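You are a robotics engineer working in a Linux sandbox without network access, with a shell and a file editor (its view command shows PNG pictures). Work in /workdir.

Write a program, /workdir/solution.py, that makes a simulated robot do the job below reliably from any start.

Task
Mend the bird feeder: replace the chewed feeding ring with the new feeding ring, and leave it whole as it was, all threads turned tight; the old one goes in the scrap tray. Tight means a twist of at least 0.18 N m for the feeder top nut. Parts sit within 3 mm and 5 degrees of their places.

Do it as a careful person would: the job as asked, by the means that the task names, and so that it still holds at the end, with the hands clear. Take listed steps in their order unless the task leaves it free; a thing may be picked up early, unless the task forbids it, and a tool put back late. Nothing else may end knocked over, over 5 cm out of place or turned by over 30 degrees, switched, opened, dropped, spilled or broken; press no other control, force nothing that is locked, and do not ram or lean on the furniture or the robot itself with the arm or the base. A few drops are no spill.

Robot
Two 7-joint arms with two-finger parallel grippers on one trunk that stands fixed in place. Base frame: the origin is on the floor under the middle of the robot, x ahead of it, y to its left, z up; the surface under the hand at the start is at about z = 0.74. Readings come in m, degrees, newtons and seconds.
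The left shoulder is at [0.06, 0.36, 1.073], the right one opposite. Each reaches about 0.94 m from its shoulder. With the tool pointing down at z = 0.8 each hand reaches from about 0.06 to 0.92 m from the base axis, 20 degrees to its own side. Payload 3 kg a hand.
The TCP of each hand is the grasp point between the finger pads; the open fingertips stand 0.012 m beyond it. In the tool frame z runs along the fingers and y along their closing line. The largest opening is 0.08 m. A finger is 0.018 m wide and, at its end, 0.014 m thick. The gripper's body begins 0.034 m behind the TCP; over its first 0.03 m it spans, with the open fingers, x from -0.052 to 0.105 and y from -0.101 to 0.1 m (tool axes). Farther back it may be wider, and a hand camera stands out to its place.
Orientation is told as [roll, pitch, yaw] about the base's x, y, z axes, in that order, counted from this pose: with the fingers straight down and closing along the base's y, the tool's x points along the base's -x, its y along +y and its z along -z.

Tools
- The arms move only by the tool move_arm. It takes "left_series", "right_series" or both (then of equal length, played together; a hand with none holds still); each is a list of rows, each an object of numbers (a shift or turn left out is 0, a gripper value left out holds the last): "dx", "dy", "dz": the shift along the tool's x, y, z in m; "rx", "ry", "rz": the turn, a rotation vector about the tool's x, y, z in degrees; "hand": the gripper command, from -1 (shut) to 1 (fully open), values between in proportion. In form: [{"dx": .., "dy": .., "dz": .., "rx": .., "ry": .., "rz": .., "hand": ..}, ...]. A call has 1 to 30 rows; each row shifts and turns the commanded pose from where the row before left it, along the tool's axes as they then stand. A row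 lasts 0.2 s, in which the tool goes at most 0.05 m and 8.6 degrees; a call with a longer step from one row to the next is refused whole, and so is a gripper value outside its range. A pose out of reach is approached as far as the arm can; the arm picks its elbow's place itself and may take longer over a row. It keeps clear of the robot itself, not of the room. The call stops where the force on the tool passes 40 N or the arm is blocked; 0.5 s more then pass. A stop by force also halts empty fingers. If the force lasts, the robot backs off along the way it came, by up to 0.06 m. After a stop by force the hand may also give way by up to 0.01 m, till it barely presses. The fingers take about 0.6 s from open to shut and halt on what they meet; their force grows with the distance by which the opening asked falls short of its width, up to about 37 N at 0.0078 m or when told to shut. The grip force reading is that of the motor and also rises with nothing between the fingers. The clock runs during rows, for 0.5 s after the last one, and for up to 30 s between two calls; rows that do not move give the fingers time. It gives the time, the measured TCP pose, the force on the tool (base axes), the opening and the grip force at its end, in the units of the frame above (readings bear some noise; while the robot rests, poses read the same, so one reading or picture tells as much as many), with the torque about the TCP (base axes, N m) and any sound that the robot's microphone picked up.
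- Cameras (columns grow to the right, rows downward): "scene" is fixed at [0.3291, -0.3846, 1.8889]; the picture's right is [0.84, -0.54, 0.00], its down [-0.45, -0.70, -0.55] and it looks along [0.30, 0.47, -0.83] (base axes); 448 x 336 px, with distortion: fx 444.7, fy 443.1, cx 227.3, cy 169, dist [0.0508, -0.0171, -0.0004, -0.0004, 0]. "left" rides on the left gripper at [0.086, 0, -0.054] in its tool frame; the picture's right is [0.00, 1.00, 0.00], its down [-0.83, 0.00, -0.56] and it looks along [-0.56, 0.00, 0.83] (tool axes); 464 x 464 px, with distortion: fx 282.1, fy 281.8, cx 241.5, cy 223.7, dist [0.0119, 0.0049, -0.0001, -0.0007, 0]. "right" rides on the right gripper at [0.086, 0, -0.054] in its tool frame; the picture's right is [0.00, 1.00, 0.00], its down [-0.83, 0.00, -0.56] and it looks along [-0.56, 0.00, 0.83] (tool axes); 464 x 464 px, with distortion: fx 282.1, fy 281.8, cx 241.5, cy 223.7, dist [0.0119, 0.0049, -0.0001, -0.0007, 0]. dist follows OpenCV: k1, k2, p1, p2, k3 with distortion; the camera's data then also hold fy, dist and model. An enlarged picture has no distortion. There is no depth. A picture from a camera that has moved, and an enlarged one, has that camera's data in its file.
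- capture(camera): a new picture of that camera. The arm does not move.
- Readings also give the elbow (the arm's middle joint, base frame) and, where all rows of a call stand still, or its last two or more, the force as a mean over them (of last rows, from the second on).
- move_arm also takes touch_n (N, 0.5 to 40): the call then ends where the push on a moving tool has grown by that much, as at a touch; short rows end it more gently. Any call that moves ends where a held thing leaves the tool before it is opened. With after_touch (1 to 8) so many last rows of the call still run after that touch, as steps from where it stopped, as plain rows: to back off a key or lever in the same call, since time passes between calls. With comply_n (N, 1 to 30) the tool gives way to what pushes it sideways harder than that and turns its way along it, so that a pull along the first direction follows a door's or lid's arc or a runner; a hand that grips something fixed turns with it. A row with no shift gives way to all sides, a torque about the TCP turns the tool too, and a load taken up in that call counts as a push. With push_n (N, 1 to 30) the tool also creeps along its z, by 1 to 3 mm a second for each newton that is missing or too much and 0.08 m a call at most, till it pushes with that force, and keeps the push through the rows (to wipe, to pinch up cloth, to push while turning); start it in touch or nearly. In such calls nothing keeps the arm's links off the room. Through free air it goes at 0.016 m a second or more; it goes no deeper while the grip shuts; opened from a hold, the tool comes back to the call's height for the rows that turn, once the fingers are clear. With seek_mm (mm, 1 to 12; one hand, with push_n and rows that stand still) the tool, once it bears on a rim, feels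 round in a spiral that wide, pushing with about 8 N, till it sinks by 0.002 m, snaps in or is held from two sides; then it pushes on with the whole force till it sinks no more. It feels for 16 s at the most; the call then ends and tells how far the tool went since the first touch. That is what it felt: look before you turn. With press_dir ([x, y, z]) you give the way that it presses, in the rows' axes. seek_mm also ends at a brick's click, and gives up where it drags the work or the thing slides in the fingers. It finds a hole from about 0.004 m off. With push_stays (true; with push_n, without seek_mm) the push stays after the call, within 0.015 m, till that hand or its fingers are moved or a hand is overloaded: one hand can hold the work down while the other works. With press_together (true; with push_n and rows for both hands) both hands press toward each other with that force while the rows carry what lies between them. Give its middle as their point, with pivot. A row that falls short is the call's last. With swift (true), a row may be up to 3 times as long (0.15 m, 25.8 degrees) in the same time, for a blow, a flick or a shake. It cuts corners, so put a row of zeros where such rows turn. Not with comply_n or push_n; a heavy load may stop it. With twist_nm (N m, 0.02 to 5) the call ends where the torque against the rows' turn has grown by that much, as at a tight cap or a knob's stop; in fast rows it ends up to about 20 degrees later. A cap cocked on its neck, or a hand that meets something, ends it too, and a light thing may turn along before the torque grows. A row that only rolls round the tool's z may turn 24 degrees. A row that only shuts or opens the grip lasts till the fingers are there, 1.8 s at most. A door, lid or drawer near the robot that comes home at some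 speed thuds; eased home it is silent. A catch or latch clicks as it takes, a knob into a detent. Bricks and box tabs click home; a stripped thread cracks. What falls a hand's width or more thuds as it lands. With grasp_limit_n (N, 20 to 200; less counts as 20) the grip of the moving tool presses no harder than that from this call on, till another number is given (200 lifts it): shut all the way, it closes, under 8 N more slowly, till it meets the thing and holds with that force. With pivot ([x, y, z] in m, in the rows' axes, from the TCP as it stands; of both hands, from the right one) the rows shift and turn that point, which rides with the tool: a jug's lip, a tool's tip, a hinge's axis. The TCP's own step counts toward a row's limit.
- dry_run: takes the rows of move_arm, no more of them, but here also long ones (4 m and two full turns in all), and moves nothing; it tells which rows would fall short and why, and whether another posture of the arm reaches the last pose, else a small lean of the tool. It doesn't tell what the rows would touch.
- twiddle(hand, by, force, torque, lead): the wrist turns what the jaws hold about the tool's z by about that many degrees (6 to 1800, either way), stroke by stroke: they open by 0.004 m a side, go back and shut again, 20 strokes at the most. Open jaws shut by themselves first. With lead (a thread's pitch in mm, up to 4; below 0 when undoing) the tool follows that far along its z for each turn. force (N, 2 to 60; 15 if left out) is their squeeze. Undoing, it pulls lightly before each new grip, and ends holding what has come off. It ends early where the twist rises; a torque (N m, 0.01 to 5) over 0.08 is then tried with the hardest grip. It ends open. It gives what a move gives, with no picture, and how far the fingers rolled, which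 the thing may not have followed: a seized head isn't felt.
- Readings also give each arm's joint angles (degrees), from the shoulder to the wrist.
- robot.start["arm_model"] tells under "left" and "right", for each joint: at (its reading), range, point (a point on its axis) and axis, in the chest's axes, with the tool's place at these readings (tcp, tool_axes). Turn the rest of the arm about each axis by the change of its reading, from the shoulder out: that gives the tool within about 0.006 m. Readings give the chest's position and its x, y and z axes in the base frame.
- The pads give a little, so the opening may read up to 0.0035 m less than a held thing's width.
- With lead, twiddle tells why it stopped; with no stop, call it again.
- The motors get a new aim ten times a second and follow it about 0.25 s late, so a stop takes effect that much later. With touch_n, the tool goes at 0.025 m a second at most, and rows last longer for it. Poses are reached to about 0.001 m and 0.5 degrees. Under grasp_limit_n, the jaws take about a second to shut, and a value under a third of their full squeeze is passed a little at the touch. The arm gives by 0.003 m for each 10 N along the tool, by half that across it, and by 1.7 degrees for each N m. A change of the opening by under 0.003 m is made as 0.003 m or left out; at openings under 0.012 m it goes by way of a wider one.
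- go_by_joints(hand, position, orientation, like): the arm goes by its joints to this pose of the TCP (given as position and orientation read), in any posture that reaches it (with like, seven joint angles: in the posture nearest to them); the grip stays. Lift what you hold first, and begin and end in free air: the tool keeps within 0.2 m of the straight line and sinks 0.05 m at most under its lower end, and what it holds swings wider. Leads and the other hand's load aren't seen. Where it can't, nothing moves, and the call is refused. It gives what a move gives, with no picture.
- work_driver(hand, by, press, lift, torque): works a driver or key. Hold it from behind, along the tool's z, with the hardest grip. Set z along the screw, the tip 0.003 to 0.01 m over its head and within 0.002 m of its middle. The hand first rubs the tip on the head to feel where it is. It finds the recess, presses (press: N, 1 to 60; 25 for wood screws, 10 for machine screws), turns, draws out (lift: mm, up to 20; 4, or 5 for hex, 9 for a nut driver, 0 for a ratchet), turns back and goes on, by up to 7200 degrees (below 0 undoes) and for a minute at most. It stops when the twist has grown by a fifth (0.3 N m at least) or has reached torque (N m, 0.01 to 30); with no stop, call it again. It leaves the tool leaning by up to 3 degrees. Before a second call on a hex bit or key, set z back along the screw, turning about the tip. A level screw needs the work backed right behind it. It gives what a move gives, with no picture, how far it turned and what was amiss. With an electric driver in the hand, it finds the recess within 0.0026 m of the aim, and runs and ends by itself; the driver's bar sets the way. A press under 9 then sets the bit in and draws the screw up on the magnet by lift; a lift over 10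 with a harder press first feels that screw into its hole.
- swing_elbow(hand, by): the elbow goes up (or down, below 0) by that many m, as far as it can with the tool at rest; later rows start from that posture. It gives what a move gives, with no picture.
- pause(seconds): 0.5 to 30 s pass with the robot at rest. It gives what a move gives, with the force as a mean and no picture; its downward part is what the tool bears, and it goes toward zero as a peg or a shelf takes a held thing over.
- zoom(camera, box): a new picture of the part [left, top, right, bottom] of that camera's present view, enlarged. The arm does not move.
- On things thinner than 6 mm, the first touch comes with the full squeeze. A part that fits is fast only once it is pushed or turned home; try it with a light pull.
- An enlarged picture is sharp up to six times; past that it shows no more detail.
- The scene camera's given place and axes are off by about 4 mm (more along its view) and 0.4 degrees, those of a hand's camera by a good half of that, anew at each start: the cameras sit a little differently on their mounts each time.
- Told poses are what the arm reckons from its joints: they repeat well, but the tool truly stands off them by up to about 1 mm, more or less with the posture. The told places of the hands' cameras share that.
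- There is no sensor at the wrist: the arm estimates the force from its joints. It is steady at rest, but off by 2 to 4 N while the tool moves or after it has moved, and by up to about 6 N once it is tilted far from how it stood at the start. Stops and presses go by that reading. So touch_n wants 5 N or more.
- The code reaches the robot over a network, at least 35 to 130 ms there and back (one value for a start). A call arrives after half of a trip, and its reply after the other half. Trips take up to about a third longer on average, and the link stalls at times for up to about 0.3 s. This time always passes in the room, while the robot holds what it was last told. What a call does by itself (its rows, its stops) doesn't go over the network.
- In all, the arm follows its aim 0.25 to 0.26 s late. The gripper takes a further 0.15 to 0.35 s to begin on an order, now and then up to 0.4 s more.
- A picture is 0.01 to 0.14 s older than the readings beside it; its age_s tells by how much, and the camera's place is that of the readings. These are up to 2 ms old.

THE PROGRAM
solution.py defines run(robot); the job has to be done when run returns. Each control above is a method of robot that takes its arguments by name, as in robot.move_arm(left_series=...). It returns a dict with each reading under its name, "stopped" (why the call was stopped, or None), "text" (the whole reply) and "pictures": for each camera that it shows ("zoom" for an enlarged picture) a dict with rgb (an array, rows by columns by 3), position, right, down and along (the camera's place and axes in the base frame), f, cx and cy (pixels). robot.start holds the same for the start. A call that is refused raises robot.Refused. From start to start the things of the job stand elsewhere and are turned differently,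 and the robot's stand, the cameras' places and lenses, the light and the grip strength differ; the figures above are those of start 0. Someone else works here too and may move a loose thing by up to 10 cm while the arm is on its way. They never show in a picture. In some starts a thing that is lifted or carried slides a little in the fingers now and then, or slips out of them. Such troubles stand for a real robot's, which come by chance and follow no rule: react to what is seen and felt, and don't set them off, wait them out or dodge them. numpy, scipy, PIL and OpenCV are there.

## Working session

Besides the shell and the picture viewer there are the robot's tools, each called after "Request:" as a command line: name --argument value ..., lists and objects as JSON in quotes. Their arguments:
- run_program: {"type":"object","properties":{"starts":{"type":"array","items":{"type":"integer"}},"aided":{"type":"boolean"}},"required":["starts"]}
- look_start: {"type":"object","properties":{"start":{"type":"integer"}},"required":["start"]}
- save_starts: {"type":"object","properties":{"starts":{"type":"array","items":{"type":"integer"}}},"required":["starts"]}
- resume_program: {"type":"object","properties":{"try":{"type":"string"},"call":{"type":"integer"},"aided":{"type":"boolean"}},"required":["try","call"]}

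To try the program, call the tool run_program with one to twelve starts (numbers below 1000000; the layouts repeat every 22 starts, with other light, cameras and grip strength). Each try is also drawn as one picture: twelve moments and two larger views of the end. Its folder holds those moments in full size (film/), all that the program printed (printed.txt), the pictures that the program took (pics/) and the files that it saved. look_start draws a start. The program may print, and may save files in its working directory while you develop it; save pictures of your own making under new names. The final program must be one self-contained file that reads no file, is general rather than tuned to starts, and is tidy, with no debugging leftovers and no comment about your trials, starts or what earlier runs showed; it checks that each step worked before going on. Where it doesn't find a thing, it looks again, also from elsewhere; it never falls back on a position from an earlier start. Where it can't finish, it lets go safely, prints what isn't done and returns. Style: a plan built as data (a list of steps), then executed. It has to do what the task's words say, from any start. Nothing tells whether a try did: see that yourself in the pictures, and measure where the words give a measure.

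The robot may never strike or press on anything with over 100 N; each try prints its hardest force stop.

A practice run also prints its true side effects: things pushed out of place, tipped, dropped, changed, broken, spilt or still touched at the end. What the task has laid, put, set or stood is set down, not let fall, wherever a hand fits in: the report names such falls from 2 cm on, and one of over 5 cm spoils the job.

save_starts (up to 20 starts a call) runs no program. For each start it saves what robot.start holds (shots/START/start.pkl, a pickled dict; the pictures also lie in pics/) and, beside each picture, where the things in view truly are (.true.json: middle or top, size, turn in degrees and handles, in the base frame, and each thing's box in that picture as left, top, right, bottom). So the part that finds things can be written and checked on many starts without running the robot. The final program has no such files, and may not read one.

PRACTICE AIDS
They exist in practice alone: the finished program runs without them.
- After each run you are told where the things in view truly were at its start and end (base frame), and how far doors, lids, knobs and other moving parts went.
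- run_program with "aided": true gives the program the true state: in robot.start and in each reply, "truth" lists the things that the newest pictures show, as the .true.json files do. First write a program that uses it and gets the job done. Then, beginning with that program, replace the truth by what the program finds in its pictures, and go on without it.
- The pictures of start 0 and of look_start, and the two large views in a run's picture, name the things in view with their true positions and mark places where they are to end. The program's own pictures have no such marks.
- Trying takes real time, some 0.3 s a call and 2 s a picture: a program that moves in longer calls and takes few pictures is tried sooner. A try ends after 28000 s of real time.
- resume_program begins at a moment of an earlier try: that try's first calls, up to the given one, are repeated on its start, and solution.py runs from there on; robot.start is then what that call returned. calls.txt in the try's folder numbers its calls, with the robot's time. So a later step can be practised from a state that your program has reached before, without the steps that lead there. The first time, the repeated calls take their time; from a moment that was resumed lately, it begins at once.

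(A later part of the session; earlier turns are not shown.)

```bash
cd /workdir/dev; cat src/10_head.py src/50_bench.py
```

```text
"""Mend the bird feeder: strip it, swap the feeding ring, build it up again and tighten the nut."""
import contextlib
import copy
import itertools
from collections import namedtuple
from operator import itemgetter

import cv2
import numpy as np
from scipy.spatial.transform import Rotation

UP = np.array([0.0, 0.0, 1.0])
CIRCLE = np.arange(12) * np.pi / 6
FINGERS_DOWN = np.diag([-1.0, 1.0, -1.0])
first = itemgetter(0)


class Trouble(Exception):
    """A step did not work out."""


class OutOfReach(Trouble):
    """An arm stayed short of where it was sent."""


# ---------------------------------------------------------------- geometry

class Pose(namedtuple('Pose', 'p R')):
    """A rigid frame: its origin and its axes (as columns)."""

    def out(self, points):
        return np.asarray(points) @ self.R.T + self.p

    def into(self, points):
        return (np.asarray(points) - self.p) @ self.R

    def carry(self, other):
        return Pose(self.out(other.p), self.R @ other.R)

    def inverse(self):
        return Pose(-self.p @ self.R, self.R.T)

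    def shifted(self, by):
        return Pose(self.p + by, self.R)

    @property
    def axis(self):
        return self.R[:, 2]

    @property
    def lean(self):
        return angle(self.axis, UP)


def spin(vector):
    return Rotation.from_rotvec(vector).as_matrix()


def upright(x, y, z):
    return Pose(np.array([x, y, z], float), np.eye(3))


def unit(v):
    return v / (np.linalg.norm(v, axis=-1, keepdims=True) + 1e-12)


def angle(a, b):
    """Between two unit vectors, in degrees."""
    return np.degrees(np.arccos(np.clip(a @ b, -1, 1)))


def around(radius, height, angles):
    return np.stack(np.broadcast_arrays(radius * np.cos(angles), radius * np.sin(angles), height), -1)


def lattice(*axes):
    return np.stack(np.meshgrid(*axes, indexing='ij'), -1).reshape(-1, len(axes))


def disc(radius, step):
    """Level offsets within a radius."""
    line = np.arange(-round(radius / step), round(radius / step) + 1) * step
    points = lattice(line, line, [0.0])
    return points[np.linalg.norm(points, axis=1) <= radius + 1e-9]


# ---------------------------------------------------------------- the bench: what is where

LOOKOUTS = [(0.42, 0.42), (0.62, 0.40), (0.60, 0.14), (0.42, 0.16)]
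REST = (0.36, 0.46)
# From where a part is seen all round: yaws to choose from, tilt, height over the part's middle.
SIDES = [((-100, -130, -70), 0, 0.135), ((-10, -35, 15), 0, 0.095), ((75, 50, 95), 0, 0.095),
         ((110, 90, 70), 50, 0.125)]
# How far a guess may be off, as `fit` takes it.
STANDING, FALLEN = (0.01, 0.003, 1.5, 10), (0.01, 0.005, 8, 8)
CLOSE_UP, IN_HAND = (0.003, 0.002, 1.0, 3), (0.003, 0.003, 2.5, 1)
LOOKALIKE = {'dish': 'tray', 'tray': 'dish', 'old ring': 'new ring', 'new ring': 'old ring'}

Approach = namedtuple('Approach', 'merit hand grip stance')


class Bench:
    """Finds the things, keeps track of them, and plans where hands and parts have room."""

    def __init__(self, robot):
        self.robot = robot
        self.mishaps = (Trouble, robot.Refused, ValueError)   # the last: a picture with nothing to measure in it
        self.hands = [Hand(robot, 'left'), Hand(robot, 'right')]
        self.level, self.table = 0.74, None
        self.stack = ['dish', 'rod', 'old ring', 'tube', 'collar', 'roof', 'nut']
        self.at = {}

    # -- what is known

    def things(self, without=()):
        poses = {**self.at, **{hand.part: hand.load for hand in self.hands if hand.part}}
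        return [(SHAPES[name], pose) for name, pose in poses.items() if name not in without]

    def seat(self, name):
        dish = self.at['dish']
        return Pose(dish.out(UP * SEAT[name]), dish.R)

    def middle(self, name, pose=None):
        return (pose or self.at[name]).out(UP * SHAPES[name].height / 2)

    def off_axis(self, point):
        """How far a point is from the feeder's axis."""
        return np.linalg.norm(self.at['dish'].into(point)[:2])

    def ground(self, name, point):
        """The height of what a loose part at a point lies on: the floor of the dish or the tray, or the table."""
        for vessel, floor in (('dish', SEAT['rod']), ('tray', Tray.floor)):
            if name in GRIPS and vessel in self.at and np.linalg.norm((point - self.at[vessel].p)[:2]) < 0.06:
                return self.level + floor
        return self.level

    def members(self, name):
        return list(self.stack) if name == 'dish' else [name]

    def group(self, name):
        if name != 'dish':
            return [(SHAPES[name], 0.0)]
        shown = [n for n in self.stack if n in ('dish', 'rod') or n in self.stack[-2:]]
        return [(SHAPES[n], self.at['dish'].into(self.at[n].p)[2] if n in self.at else SEAT[n]) for n in shown]

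    def note(self, name, pose):
        """Record where a thing was seen; the dish takes its stack along. Gives how far it is from the record."""
        if pose.lean < 0.8:
            pose = Pose(pose.p, spin(UP * np.arctan2(pose.R[1, 0], pose.R[0, 0])))
        old = self.at.get(name)
        if name == 'dish':
            for n in self.stack[1:]:
                self.at[n] = pose.carry(old.inverse().carry(self.at[n]) if old else upright(0, 0, SEAT[n]))
        self.at[name] = pose
        return np.linalg.norm(pose.p - old.p) if old else np.inf

    # -- looking

    def lookout(self, hand, x, y):
        self.travel(hand, plain(x, y * hand.side, self.level + 0.32))
        return hand.look()

    def scene(self):
        return View(self.robot.capture(camera='scene')['pictures']['scene'])

    def guesses(self, name, points, lean=180):
        """The poses, up to a lean, that a thing may have on the table under one of the points."""
        rests = [rest for rest in SHAPES[name].rests() if rest.lean <= lean + 1]
        return [rest.shifted([*point[:2], self.ground(name, point)]) for point in points for rest in rests]

    def spot_in(self, view, name, lean=180):
        """Look for a thing anywhere on the table. Gives (how clearly it shows, its pose), or None."""
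        shape, group, others = SHAPES[name], self.group(name), self.things(self.members(name))
        spots, known = self.table.spots(2), self.things([*self.members(name), 'dish', 'tray'])
        if name in self.at:
            spots = likely_spots(view, shape, spots[self.table.distance(spots) > 0], known) + [self.middle(name)]
        else:
            spots = likely_spots(view, shape, spots, [])
        poses = [locate(view, group, self.guesses(name, spots, 0 if shape.clear else lean), others, 0.05, STANDING)]
        if shape.clear:   # on its side it is easily matched by the grain of the wood, so only the best spots count
            poses += [locate(view, group, self.guesses(name, [spot]), others, 0.02, STANDING) for spot in spots[:2]]
        if name in GRIPS and name in self.at:
            poses.append(locate(view, group, [self.seat(name)], others, 0.006, STANDING))
        poses = [pose for pose in poses if pose and not self.mistaken(name, pose)]
        return max(((agreement(view, group, pose, others)[0], pose) for pose in poses), key=first, default=None)

    def mistaken(self, name, pose):
        """Whether a sighting lies on another thing that could pass for this one."""
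        loose = [other for other in GRIPS if other != name and other not in self.stack]
        return any(np.linalg.norm((self.middle(name, pose) - self.middle(other))[:2]) < 1.2 * SHAPES[other].radius
                   for other in (loose if SHAPES[name].clear else [LOOKALIKE.get(name)]) if other in self.at)

    def support(self, name, pose, sightings):
        """How clearly the sightings, taken together, show a thing at that place."""
        apart = [np.linalg.norm(self.middle(name, other) - self.middle(name, pose)) for _, other in sightings]
        return sum((clarity - 0.2) * max(0, 1 - (d / 0.03) ** 2) for (clarity, _), d in zip(sightings, apart))

    def survey(self):
        """Find the feeder, the new ring and the tray, and map the table."""
        views = []
        for hand in self.hands:
            hand.go(hand.stance.shifted(UP * max(0, self.level + 0.3 - hand.pose.p[2])))
        for hand in self.hands[::-1]:
            self.clear_for(hand)
            views += [self.lookout(hand, *spot) for spot in LOOKOUTS]
        self.rest(self.hands[0])
        self.table, scene = Table(self.level, views, []), self.scene()
        for name in ('dish', 'new ring', 'tray'):
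            for lean in (0, 180):
                sightings = [s for s in (self.spot_in(view, name, lean) for view in [*views, scene]) if s]
                if any(self.support(name, pose, sightings) > 0.6 for _, pose in sightings):
                    break
            if not sightings:
                raise Trouble(f'the {name} is nowhere to be seen')
            self.note(name, max(sightings, key=lambda s: self.support(name, s[1], sightings))[1])
            NOTE('found', self, name, len(sightings), round(self.support(name, self.at[name], sightings), 2))
        self.table = Table(self.level, views, self.things())
        NOTE('map', self)
        self.hands.sort(key=lambda h: -h.side * (self.at['dish'].p[1] + self.at['new ring'].p[1]))

    def search(self, hand, name):
        """Find a thing that is not where it was. Clear sightings are followed up at once, faint ones at the end."""
        last, faint = self.at[name], []
        for view in self.views_for(hand, self.middle(name)):
            sighting = self.spot_in(view, name)
            NOTE('sighted', self, name, sighting)
            if sighting:
                clarity, pose = sighting
                faint.append((clarity - max(0, np.linalg.norm((pose.p - last.p)[:2]) - 0.15), pose))
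                if self.support(name, pose, faint) > 0.4 and self.confirm(hand, name, faint.pop()[1]):
                    return
        if not any(self.confirm(hand, name, pose) for _, pose in sorted(faint, key=first, reverse=True)[:3]):
            raise Trouble(f'the {name} is nowhere to be seen')

    def confirm(self, hand, name, pose):
        """Go and see whether a thing is at a pose, and if so, record it."""
        last = self.at[name]
        self.note(name, pose)
        if name in GRIPS:
            found = any(self.examine(h, name) for h in self.hands if not h.part)
        else:
            for stance in self.viewpoints(hand, pose.p, 0.26)[:1]:
                self.clear_for(hand)
                self.travel(hand, stance)
            found = self.close_up(hand, name, 0.02) is not None
        if not found:
            self.note(name, last)
        return found

    def views_for(self, hand, point):
        """Ever more views: from here, from over the point, from the lookouts, and from the scene camera."""
        yield hand.look()
        for stance in self.viewpoints(hand, point, 0.26)[::4][:2]:
            self.clear_for(hand)
            self.travel(hand, stance)
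            yield hand.look()
        for other in sorted(self.hands, key=lambda h: -h.side * point[1]):
            if not other.part:
                for x, y in sorted(LOOKOUTS, key=lambda s: np.hypot(point[0] - s[0], point[1] - s[1] * other.side)):
                    self.clear_for(other)
                    yield self.lookout(other, x, y)
            self.rest(other)
        yield self.scene()

    def viewpoints(self, hand, point, height):
        """Stances at a height over the table from which the camera looks down on a point, the handiest first."""
        tilt = hand.grip.tilt if hand.part else 0
        yaws = sorted(self.yaws(hand, tilt)[::2], key=lambda yaw: abs(yaw - hand.aim.yaw))
        stances = [plain(*point[:2], self.level + height, yaw, tilt) for yaw in yaws]
        stances = [s.shifted(s.pose.R[:, 0] * [-0.03, -0.03, 0]) for s in stances]
        return [s for s in stances if self.can_stand(hand, s)]

    def close_up(self, hand, name, radius=0.008):
        """Measure a thing where it is thought to be. Gives how far off it was, or None if it is not there."""
        guess, group = self.at[name], self.group(name)
        view = hand.look(np.vstack([pose.out(shape.skin(0.01)) for shape, pose in placed(group, guess)]))
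        pose = locate(view, group, [guess], self.things(self.members(name)), radius, CLOSE_UP)
        NOTE('seen', self, name, pose)
        return self.note(name, pose) if pose else None

    def inspect(self, hand):
        """Measure how the part sits in the fingers. Gives its pose."""
        name = hand.part
        view = hand.look(np.vstack([hand.load.out(SHAPES[name].skin(0.01)) - UP * sag for sag in (0, 0.005)]))
        for sags, tilts in (((-0.002, 0, 0.002, 0.005), (0,)), (np.arange(-0.006, 0.02, 0.003), range(-24, 25, 8))):
            guesses = [hand.pose.carry(Pose(np.zeros(3), spin([0, np.radians(tilt), 0]))).carry(hand.grip.held)
                       .shifted(-UP * sag) for sag in sags for tilt in tilts]
            pose = locate(view, self.group(name), guesses, self.things([name]), 0.004, IN_HAND)
            NOTE('held', self, hand, pose)
            if pose:
                hand.grip = hand.grip._replace(held=hand.pose.inverse().carry(pose))
                return pose
        raise Trouble(f'the {name} does not show between the fingers')

    def views_round(self, hand, name):
        """Close views of a part from several sides; none if the hand cannot get to enough of them."""
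        middle, stances = self.middle(name), []
        inward = unit((hand.arm.points[0] - middle) * [1, 1, 0])
        for yaws, tilt, height in SIDES:
            choice = [plain(*middle + UP * (height + rise) + inward * back, yaw * hand.side, tilt)
                      for back, rise, yaw in itertools.product((0, 0.05, 0.1), (0, 0.06), yaws)]
            choice = (s.shifted(s.pose.axis * [-0.08, -0.08, 0]) for s in choice)
            stances += itertools.islice((s for s in choice if self.can_stand(hand, s)), 1)
        if len(stances) < 3:
            return []
        self.clear_for(hand)
        views = []
        for stance in stances:
            with contextlib.suppress(OutOfReach):
                self.travel(hand, stance)
            views.append(hand.look(middle + around(SHAPES[name].size + 0.02, 0.0, CIRCLE)))
        return views

    def examine(self, hand, name):
        """Measure a part from several sides. False if it is not there.

        The first time, this also tells how the hand's camera really sits on its mount.
        """
        shape, group, others = SHAPES[name], self.group(name), self.things([name])
        mounted, on_rod = name in self.stack, self.off_axis(self.middle(name)) < 0.02
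        if on_rod and not mounted:
            self.at[name] = self.seat(name)
        views, slack = self.views_round(hand, name), STANDING if mounted else FALLEN
        guesses = [self.at[name].shifted(UP * lift) for lift in (-0.008, -0.004, 0, 0.004, 0.008)]
        guesses += [] if on_rod else self.guesses(name, [self.middle(name)])
        seen = [p for p in (locate(view, group, guesses, others, 0.025, slack) for view in views) if p]
        if len(seen) < 2:
            return False
        middle, results = np.median([self.middle(name, p) for p in seen], axis=0), []
        leans = [p.R for p in seen] + [p.R * [1, -1, -1] for p in seen if max(shape.leans) > 150 and not on_rod]
        for k, R in enumerate(leans):
            if any(angle(R[:, 2], other[:, 2]) < 10 for other in leans[:k]):
                continue
            pose, trial = Pose(middle - R[:, 2] * shape.height / 2, R), [copy.copy(view) for view in views]
            for reach in np.minimum((0.01, 0.005, 0.002), shape.radius / 3):
                pose, error = fit(trial, group, pose, others, slack, reach, not hand.mount_error)
            clarities = np.sort([agreement(view, group, pose, others)[0] for view in trial])
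            afloat = 0 if on_rod else abs(pose.out(shape.corners())[:, 2].min() - self.ground(name, middle))
            results.append((clarities.mean() - 20 * max(0, afloat - 0.002), clarities, pose, error))
        _, clarities, pose, error = max(results, key=first)
        NOTE('examined', self, name, hand, results, pose, error, views)
        if clarities[-3] < 0.4:
            return False
        hand.mount_error = error
        if mounted:
            self.note('dish', pose.carry(self.at[name].inverse()).carry(self.at['dish']))
        else:
            self.note(name, pose)
            self.stack += [name] * bool(on_rod)
        return True

    def measure_feeder(self):
        if not self.examine(self.hands[0], 'roof'):
            self.search(self.hands[0], 'dish')
            raise Trouble('the feeder is not where it was')
        dish = self.at['dish']
        self.level = self.table.level = dish.p[2] - SHAPES['dish'].resting(dish.lean).p[2]

    # -- room to move

    def gap(self, points, without=()):
        """How near points come to the known things. Hands come and go from above, so the room under one is taken."""
        return min([0.06] + [shape.distance(pose.into(np.maximum(points, [-9, -9, pose.p[2]]))).min()
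                             for shape, pose in self.things(without)
                             if np.linalg.norm(points[:, :2] - pose.p[:2], axis=1).min() < shape.radius + 0.1])

    def clearance(self, points, without=()):
        return min(self.gap(points, without), self.table.distance(points).min())

    def rest(self, hand):
        yaw, tilt = (110 * hand.side, hand.grip.tilt) if hand.part and hand.grip.tilt > 45 else (0, 0)
        stance = plain(REST[0], REST[1] * hand.side, self.level + 0.33, yaw, tilt)
        try:
            if np.linalg.norm(hand.pose.p - stance.pose.p) > 0.03:
                self.travel(hand, stance)
        except OutOfReach:
            if not hand.wound or hand.pose.p[2] < self.level + 0.2:
                raise
        if hand.wound:
            hand.unwind(stance)

    def clear_for(self, hand):
        """Draw the other hand back, and this one too if its arm has to unwind."""
        for other in self.hands:
            if other is not hand or other.wound:
                self.rest(other)

    def travel(self, hand, goal):
        """Go to a stance, over the known things on the way and round the unknown ones."""
        points = hand.points()
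        for detour in (0, 0.04, 0.08, 0.12):
            route = [hand.aim, *[hand.aim.toward(goal, 0.5).shifted([-detour, 0, 0])] * (detour > 0), goal]
            poses = [a.toward(b, k / 14).pose for a, b in zip(route, route[1:]) for k in range(15)]
            room = [self.table.distance(pose.out(points)).min() if self.table else 1 for pose in poses]
            if min(room) > min(0.025, room[0], room[-1]) - 0.006:
                break
        way = np.vstack([pose.out(np.vstack([points, WRIST])) - UP * pose.p[2] for pose in poses])
        height = max(min(hand.aim.pose.p[2], goal.pose.p[2]), self.level + 0.02 - way[:, 2].min())
        while height < self.level + 0.3 and self.gap(way + UP * height, [hand.part]) < 0.025:
            height += 0.01
        route = [s.shifted(UP * max(0, height - s.pose.p[2])) for s in route] + [goal]
        hand.go(*(b for a, b in zip([hand.aim, *route], route) if np.abs(hand.row(a, b)).max() > 1e-6),
                step=0.035 if hand.part else 0.045)

    def yaws(self, hand, tilt):
        return np.arange(80, 150, 10) * hand.side if tilt > 45 else np.arange(-180, 100, 15)

    def in_reach(self, hand, stance, above):
        """Whether the arm gets to a stance with room for its wrist, and to a height above it."""
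        reach = hand.arm.reach(stance)
        return bool(reach and reach[0] > 8 and reach[1][:, 2].min() > self.level + 0.015
                    and self.clearance(reach[1], [hand.part]) > 0.005 and hand.arm.reach(stance.shifted(UP * above)))

    def can_stand(self, hand, stance):
        """Whether the hand, with what it holds, can stand there in the free."""
        return (self.clearance(stance.pose.out(hand.points()), [hand.part]) > 0.015
                and self.in_reach(hand, stance, max(0.02, self.level + 0.26 - stance.pose.p[2])))

    def approach(self, hands, grip, pose, without, room=0.006, holding=False, also=None):
        """The best way for one of the hands to have a part at a pose in that grip (and pass a test), or None."""
        points, options = hand_points(grip.width + 0.014 if holding else 0.08), []
        for rank, hand in enumerate(hands):
            for yaw in self.yaws(hand, grip.tilt):
                misfit = np.linalg.norm(grip.misfit(pose, yaw))
                if misfit > 35:
                    continue
                stance = grip.stance(pose, yaw)
                gap = min(self.clearance(s.pose.out(points), without) for s in (stance, stance.standoff))
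                # A part that stays on its side is laid askew, so that it can be taken again from either end.
                liked = 110 * hand.side if grip.tilt > 45 else 45 if hand.part and hand.load.lean > 70 else 0
                if gap >= room and (holding or stance.pose.out(points)[:, 2].min() > self.level - 0.0005):
                    merit = min(gap, 0.03) - 0.0001 * abs(yaw - liked) - 0.0005 * misfit - 0.02 * rank
                    options.append(Approach(merit, hand, grip, stance))
        for option in sorted(options, key=lambda o: -o.merit):
            above = max(0.1, self.level + 0.24 - option.stance.pose.p[2])
            if self.in_reach(option.hand, option.stance, above) and (not also or also(option.stance.yaw)):
                return option
        return None

    def lanes(self, name):
        """The room that hand and wrist will need to hold the rings and the tube from the side, as points."""
        hand, lanes = self.hands[0], [np.array([[0, 0, 9.0]])]
        needs = [('new ring', self.seat('new ring'), self.stack)] * ('new ring' not in self.stack)
        needs += [(n, self.at[n], [n]) for n in ('new ring', 'tube') if n != name and n not in self.stack]
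        for part, pose, without in needs:
            way = self.approach([hand], GRIPS[part], pose, [*without, name])
            if way:
                lanes += [s.pose.out(hand_points(0.08)) for s in (way.stance, way.stance.standoff)]
                lanes.append(hand.arm.reach(way.stance)[1])
        return np.vstack(lanes)

    def parking(self, hand, near, takers, avoid=()):
        """A free spot near a point for the hand's part, where one of the takers (hand, grip) can have it later."""
        name = hand.part
        shape, lanes, spots = SHAPES[name], self.lanes(name), self.table.spots(4)
        short, grip = landing(name, hand.grip)
        room = self.table.room(spots)
        for thing, pose in self.things([name]):
            room = np.minimum(room, np.linalg.norm((spots - pose.p)[:, :2], axis=1) - thing.radius)
        for spot in avoid:
            room = np.minimum(room, np.linalg.norm(spots - spot, axis=1) - 0.03)
        room -= shape.radius if short < 45 else shape.size + 0.01
        cost = np.linalg.norm((spots - near)[:, :2], axis=1) - 2 * np.minimum(room, 0.06)
        if 90 in shape.leans:   # it would roll if it fell, so it is kept well away from the table's edge
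            cost -= 2 * np.minimum(self.table.room(spots), 0.22)
        demands = [(0.025, lanes), (0.012, lanes), (0.012, lanes[:1])]
        for (margin, keep_clear), (taker, next_grip) in itertools.product(demands, takers):
            for spot in spots[room > margin][np.argsort(cost[room > margin])]:
                pose = upright(*spot)
                if (hand.arm.may_reach(spot) and taker.arm.may_reach(spot)
                        and shape.distance(pose.into(keep_clear)).min() > margin
                        and self.approach([hand], grip, pose, [name], margin, holding=True)
                        and self.approach([taker], next_grip, pose, [name], margin)):
                    return pose
        raise Trouble(f'there is no free spot for the {name}')
```

```bash
cd /workdir/dev; cat src/40_arms.py src/45_grips.py
```

```text
# ---------------------------------------------------------------- arms and hands

def tool_axes(yaw, tilt=0.0):
    """Fingers down, then tilted with the camera going up, then turned about the vertical (degrees)."""
    return spin(UP * np.radians(yaw)) @ spin([0, np.radians(tilt), 0]) @ FINGERS_DOWN


def yaw_of(R, near):
    return near + (np.degrees(np.arctan2(-R[0, 1], R[1, 1])) - near + 180) % 360 - 180


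class Stance(namedtuple('Stance', 'pose yaw')):
    """A pose of the tool, and its yaw counted through whole turns of the wrist."""

    def shifted(self, by):
        return Stance(self.pose.shifted(by), self.yaw)

    @property
    def standoff(self):
        """From where the open hand looks at a part and comes in to this stance."""
        return self.shifted(UP * 0.06 - self.pose.axis * [0.035, 0.035, 0])

    def toward(self, goal, share):
        """Part of the way to another stance. The wrist turns before it tilts, and rises before it turns back."""
        a, b = (spin(-UP * np.radians(s.yaw)) @ s.pose.R for s in (self, goal))
        eased = share ** 2 if b[2, 2] > a[2, 2] else 1 - (1 - share) ** 2
        yaw = self.yaw + share * (goal.yaw - self.yaw)
        R = spin(UP * np.radians(yaw)) @ a @ spin(eased * Rotation.from_matrix(a.T @ b).as_rotvec())
        return Stance(Pose(self.pose.p + share * (goal.pose.p - self.pose.p), R), yaw)


def plain(x, y, z, yaw=0.0, tilt=0.0):
    return Stance(Pose(np.array([x, y, z], float), tool_axes(yaw, tilt)), yaw)


class Grip(namedtuple('Grip', 'tilt held width')):
    """A way to hold a part: the tool's tilt, the part's pose in the tool's axes, and the width held."""

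    @staticmethod
    def standing(tilt, height, back, width):
        """With the tool's point that high over an upright part's foot, and that far behind its axis."""
        return Grip(tilt, Pose(np.array([back, 0, height]), tool_axes(0, tilt)).inverse(), width)

    def misfit(self, part, yaw):
        """The turn (a rotation vector) that the tool at that yaw needs to match the lean of the part."""
        axis = tool_axes(yaw, self.tilt) @ self.held.axis
        return unit(np.cross(axis, part.axis) + 1e-9) * angle(axis, part.axis)

    def stance(self, part, yaw):
        """The tool's stance when it holds the part at that pose."""
        R = spin(np.radians(self.misfit(part, yaw))) @ tool_axes(yaw, self.tilt)
        return Stance(Pose(part.p - R @ self.held.p, R), yaw_of(R, yaw))

    def like(self, other):
        return angle(self.held.axis, other.held.axis) < 12 and np.linalg.norm(self.held.p - other.held.p) < 0.008


def box(xs, ys, zs):
    points = lattice(*(np.linspace(lo, hi, int((hi - lo) / 0.02) + 2) for lo, hi in (xs, ys, zs)))
    return points[np.any((points == points.min(0)) | (points == points.max(0)), axis=1)]


PALM = np.vstack([box((-0.021, 0.021), (-0.102, 0.102), (-0.107, -0.036)),
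                  box((-0.052, -0.028), (-0.02, 0.02), (-0.085, -0.049)),
                  box((0.072, 0.109), (-0.013, 0.013), (-0.087, -0.053)),
                  *(around(0.048, z, CIRCLE) for z in np.arange(-0.11, -0.25, -0.03))])
WRIST = np.vstack([around(0.12, z, CIRCLE) for z in (-0.21, -0.3)])
BALL = unit(box((-0.01, 0.015), (-0.01, 0.015), (-0.01, 0.015)) - 0.0025)


def hand_points(opening):
    finger = np.vstack([box((-0.009, 0.009), (0, 0.014), (-0.008, 0.012)),
                        box((-0.011, 0.011), (0.008, 0.027), (-0.036, -0.025))]) + [0, opening / 2, 0]
    return np.vstack([PALM, finger, finger * [1, -1, 1]])


class Arm:
    """The arm's joint model, to tell what it can reach."""

    def __init__(self, start, name):
        model = start['arm_model'][name]
        chest = Pose(np.array(start['chest position']), np.array(start['chest axes']).T)
        self.zero = np.radians(model['at'])
        self.low, self.high = np.radians(model['range']).T
        self.points, self.axes = chest.out(model['point']), unit(np.array(model['axis']) @ chest.R.T)
        self.tool = chest.carry(Pose(np.array(model['tcp']), Rotation.from_matrix(model['tool_axes']).as_matrix().T))
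        self.home = Stance(self.tool, yaw_of(self.tool.R, 0))

    def forward(self, angles):
        frame, points, axes = upright(0, 0, 0), [], []
        for point, axis, R in zip(self.points, self.axes, spin(self.axes * (angles - self.zero)[:, None])):
            points.append(frame.out(point)), axes.append(frame.R @ axis)
            frame = frame.carry(Pose(point - R @ point, R))
        return frame.carry(self.tool), np.array(points), np.array(axes)

    def may_reach(self, point):
        """A quick test that a point on the table lies comfortably within the arm's range."""
        return 0.38 < np.linalg.norm((point - self.points[0])[:2]) < 0.73

    def reach(self, stance):
        """(Least room to a joint limit in degrees, points on the wrist and forearm), or None if out of reach."""
        angles, middle, half = self.zero, (self.low + self.high) / 2, (self.high - self.low) / 2
        for k in range(1, 33):
            goal = self.home.toward(stance, min(1, k / 16)).pose
            tool, points, axes = self.forward(angles)
            error = np.r_[goal.p - tool.p, 0.3 * Rotation.from_matrix(goal.R @ tool.R.T).as_rotvec()]
            jacobian = np.vstack([np.cross(axes, tool.p - points).T, 0.3 * axes.T])
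            inverse = jacobian.T @ np.linalg.inv(jacobian @ jacobian.T + 3e-4 * np.eye(6))
            ease = (np.eye(7) - inverse @ jacobian) @ (-0.3 * ((angles - middle) / half) ** 5) * (k < 26)
            angles = np.clip(angles + np.clip(inverse @ error + ease, -0.5, 0.5), self.low, self.high)
        if np.linalg.norm(error) > 0.001:
            return None
        room = np.degrees(np.minimum(angles - self.low, self.high - angles).min())
        forearm = points[4] + np.array([0, 0.25, 0.5])[:, None] * (points[3] - points[4])
        centres = np.vstack([forearm, points[4] + 0.06 * axes[5], points[4] - 0.06 * axes[5]])
        return room, (centres[:, None] + 0.065 * BALL).reshape(-1, 3)


class Hand:
    """One hand: its moves, its camera and what it holds."""

    def __init__(self, robot, name):
        self.robot, self.name, self.side = robot, name, 1 if name == 'left' else -1
        self.arm = Arm(robot.start, name)
        self.part = self.grip = self.lost = self.mount_error = None
        self.aim = self.arm.home
        self.read(robot.start)
        self.aim = self.stance
        self.lens = robot.start['pictures'][name]
        self.mount = self.pose.inverse().carry(camera_pose(self.lens))

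    def read(self, reply):
        R = Rotation.from_euler('xyz', reply[self.name + '_orientation'], degrees=True).as_matrix() @ FINGERS_DOWN
        self.pose = Pose(np.array(reply[self.name + '_position']), R)
        self.stance = Stance(self.pose, yaw_of(R, self.aim.yaw))
        self.opening = reply[self.name + '_gripper_width']
        self.force = np.array(reply[self.name + '_contact_force'])
        self.torque = np.array(reply[self.name + '_wrist_torque'])
        self.joints = np.array(reply[self.name + '_joint angles'])

    @property
    def load(self):
        """The pose of the part that the hand holds."""
        return self.pose.carry(self.grip.held)

    @property
    def wound(self):
        """Whether the shoulder has wound itself up toward the ends of its joints."""
        return np.abs(self.joints[[0, 2]]).max() > 115

    def points(self):
        """Points on the hand and on what it holds, in the tool's axes."""
        load = [self.grip.held.out(SHAPES[self.part].skin(0.015))] if self.part else []
        return np.vstack([hand_points(self.opening), *load])

    def play(self, rows, end, **options):
        """Run rows that lead to a stance. True if a touch or a twist, as asked for, ended them early."""
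        start, roll = self.stance.yaw, self.joints[6]
        reply = self.robot.move_arm(**{self.name + '_series': rows}, **options)
        stopped, self.aim = reply['stopped'] or '', end
        self.read(reply)
        if stopped:
            self.stance = Stance(self.pose, yaw_of(self.pose.R, start + self.joints[6] - roll))
        NOTE('move', self, reply, options)
        askew = np.degrees(Rotation.from_matrix(end.pose.R.T @ self.pose.R).magnitude())
        short = np.linalg.norm(end.pose.p - self.pose.p)
        if stopped or short > 0.002 or askew > 1.5:
            self.aim = self.stance
        if self.part and ('left the tool' in stopped or self.opening < 0.6 * self.grip.width):
            self.lost, self.part = (self.part, self.load), None
            raise Trouble(f'the {self.lost[0]} slipped out of the fingers')
        if stopped and not options:
            raise Trouble(f'the {self.name} arm was stopped: {stopped}')
        if not stopped and 'push_n' not in options and (short > 0.015 or askew > 10):
            raise OutOfReach(f'the {self.name} arm does not reach')
        return bool(stopped)

    def go(self, *stances, step=0.04, turn=8.0, **options):
        """Move through stances in steps of that size (m, degrees). True if stopped by a touch or a twist."""
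        way = [self.aim]
        for goal in stances:
            start, count = way[-1], 1
            while True:
                leg = [start.toward(goal, k / count) for k in range(count + 1)]
                moves = [self.row(a, b) for a, b in zip(leg, leg[1:])]
                excess = max(max(np.linalg.norm(m[:3]) / step, np.linalg.norm(m[3:]) / turn) for m in moves)
                excess = max(excess, abs(goal.yaw - start.yaw) / count / turn)
                if excess <= 1.001:
                    break
                count = max(count + 1, int(count * excess))
            way += leg[1:]
        way.append(way[-1])
        for index in range(0, len(way) - 1, 30):
            part = way[index:index + 31]
            rows = [dict(zip(('dx', 'dy', 'dz', 'rx', 'ry', 'rz'), self.row(a, b).tolist()))
                    for a, b in zip(part, part[1:])]
            if self.play(rows, part[-1], **options):
                return True
        return False

    @staticmethod
    def row(a, b):
        move = a.pose.inverse().carry(b.pose)
        return np.r_[move.p, Rotation.from_matrix(move.R).as_rotvec(degrees=True)]

    def corrected(self, goal):
        """The stance to aim for so that the tool, which lags its aim a little, comes to the goal."""
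        return Stance(Pose(goal.pose.p + self.aim.pose.p - self.pose.p,
                           self.aim.pose.R @ self.pose.R.T @ goal.pose.R), goal.yaw)

    def settle(self, goal, within):
        """Come to a stance closely, from just above, since the joints stick in very small moves."""
        self.go(goal, step=0.02)
        for _ in range(4):
            miss = goal.pose.p - self.pose.p
            askew = np.degrees(Rotation.from_matrix(goal.pose.R.T @ self.pose.R).magnitude())
            if np.linalg.norm(miss[:2]) <= within and abs(miss[2]) < 0.0015 and askew < 0.7:
                return
            aim = self.corrected(goal)
            self.go(aim.shifted(UP * 0.006), aim, step=0.003)
        if np.linalg.norm(goal.pose.p - self.pose.p) > 0.004:
            raise OutOfReach(f'the {self.name} arm does not reach')

    def unwind(self, stance):
        """Swing, high in the free, to a stance in the arm's plain posture."""
        turns = Rotation.from_matrix(stance.pose.R @ FINGERS_DOWN).as_euler('xyz', degrees=True)
        like = [0, -30, 0, 150, 0, 60, float(np.clip(stance.yaw, -90, 90))]
        reply = self.robot.go_by_joints(hand=self.name, position=stance.pose.p.tolist(), orientation=turns.tolist(),
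                                        like=like)
        self.aim = stance
        self.read(reply)
        self.aim = self.stance
        NOTE('unwound', self.name, self.joints)

    def roll_to(self, yaw, rise=0.0, turn=22.0, **options):
        """Turn about the fingers' own axis, rising along it meanwhile."""
        by = yaw - self.aim.yaw
        count = int(abs(by) / turn) + 1
        rows = [{'rz': -by / count, 'dz': -rise / count}] * count
        end = self.aim.pose.carry(Pose(-UP * rise, spin(-UP * np.radians(by))))
        return self.play(rows, Stance(end, yaw), **options)

    def feel_in(self, direction):
        """Press the part, which bears on a rim, that way and feel round for the opening."""
        self.play([{}] * 3, self.aim, push_n=7, seek_mm=3, press_dir=(direction @ self.pose.R).tolist())
        self.aim = self.stance

    def wait(self, seconds):
        self.read(self.robot.pause(seconds=seconds))

    def open(self, width=0.08):
        self.part = None
        self.play([{'hand': float(min(1, width / 0.04 - 1))}], self.aim)

    def shut(self, part, grip):
        """Close the fingers gently on a part, then grip it firmly."""
        self.play([{'hand': grip.width / 0.04 - 1}, {'hand': -1}], self.aim)
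        if abs(self.opening - grip.width) > 0.004:
            raise Trouble(f'the fingers did not get the {part}')
        self.part, self.grip = part, grip

    def look(self, points=None):
        """A picture of the hand's camera, enlarged on the points if there are any."""
        if points is None:
            picture = self.robot.capture(camera=self.name)['pictures'][self.name]
        else:
            size = np.array(self.lens['rgb'].shape[1::-1])
            pixels = project(self.lens, self.pose.carry(self.mount).into(points))
            half = np.clip(np.ptp(pixels, axis=0).max() / 2 + 10, size.min() / 12, size.min() / 2)
            centre = np.clip((pixels.min(0) + pixels.max(0)) / 2, half, size - half)
            frame = [int(v) for v in (*(centre - half), *(centre + half))]
            picture = self.robot.zoom(camera=self.name, box=frame)['pictures']['zoom']
        return View(picture, self.mount_error, self.pose, self.opening)


# ---------------------------------------------------------------- grips

# The rod stands too tall for a hand over the rings and the tube, so these are held from the side.
GRIPS = {
    'nut': Grip.standing(0, 0.014, 0, 0.0255),
    'roof': Grip.standing(0, 0.0385, 0, 0.0245),
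    'collar': Grip.standing(0, 0.0195, 0, 0.0525),
    'tube': Grip.standing(65, 0.063, 0.0035, 0.047),
    'old ring': Grip.standing(65, 0.036, 0.0035, 0.0555),
    'new ring': Grip.standing(65, 0.036, 0.0035, 0.0555),
}
RING_FROM_ABOVE = Grip.standing(0, 0.026, 0, 0.0555)
TILTS = (0, -25, 25, 48, 65)
# Where along its axis a loose part is taken when its usual grip cannot be had.
WAIST = {'nut': 0.012, 'roof': 0.0385, 'collar': 0.014, 'tube': 0.055, 'old ring': 0.028, 'new ring': 0.028}


def landing(name, grip):
    """How to put down a part held like that so that it stands, or else comes nearest to standing.

    Gives (the degrees by which it falls short of that, a grip whose part is the spot on the table).
    """
    shape, hand, options = SHAPES[name], hand_points(grip.width + 0.014), []
    corners = grip.held.out(shape.corners())
    for tilt in range(-25, 66):
        R = tool_axes(0, tilt)
        lean, foot, lowest = angle(R @ grip.held.axis, UP), np.min(corners @ R[2]), np.min(hand @ R[2])
        rest = 0 if lean < 25 else 90 if abs(lean - 90) < 10 else 180
        spot = R @ grip.held.out(UP * shape.height / 2) * [1, 1, 0] + UP * min(foot, lowest)
        cost = rest + abs(lean - rest) + 4000 * max(0, foot - lowest)
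        options.append((cost, Grip(tilt, Pose(-spot, R).inverse(), grip.width)))
    return min(options, key=first)


def any_grips(name, lean):
    """Grips across a loose part that lies at a lean, with those first after which it can be stood up."""
    shape, width, grips = SHAPES[name], GRIPS[name].width, []
    on_end = not 10 < lean < 170
    for yaw, tilt in itertools.product(range(0, 360, 360 if on_end else 45 if lean > 140 else 180), TILTS):
        part = shape.resting(180 * round(lean / 180) if on_end else lean, yaw)
        waist = part.out(UP * WAIST[name])
        for rise in np.arange(0, shape.height - waist[2] + 0.003 if on_end else 0.005, 0.001):
            tool = Pose(waist + UP * rise, tool_axes(0, tilt))
            hand = tool.out(hand_points(width + 0.01))
            if hand[:, 2].min() > 0.002 and shape.distance(part.into(hand)).min() > 0:
                grips.append(Grip(tilt, tool.inverse().carry(part), width))
                break
    return sorted(grips, key=lambda grip: round(landing(name, grip)[0] / 20))
```

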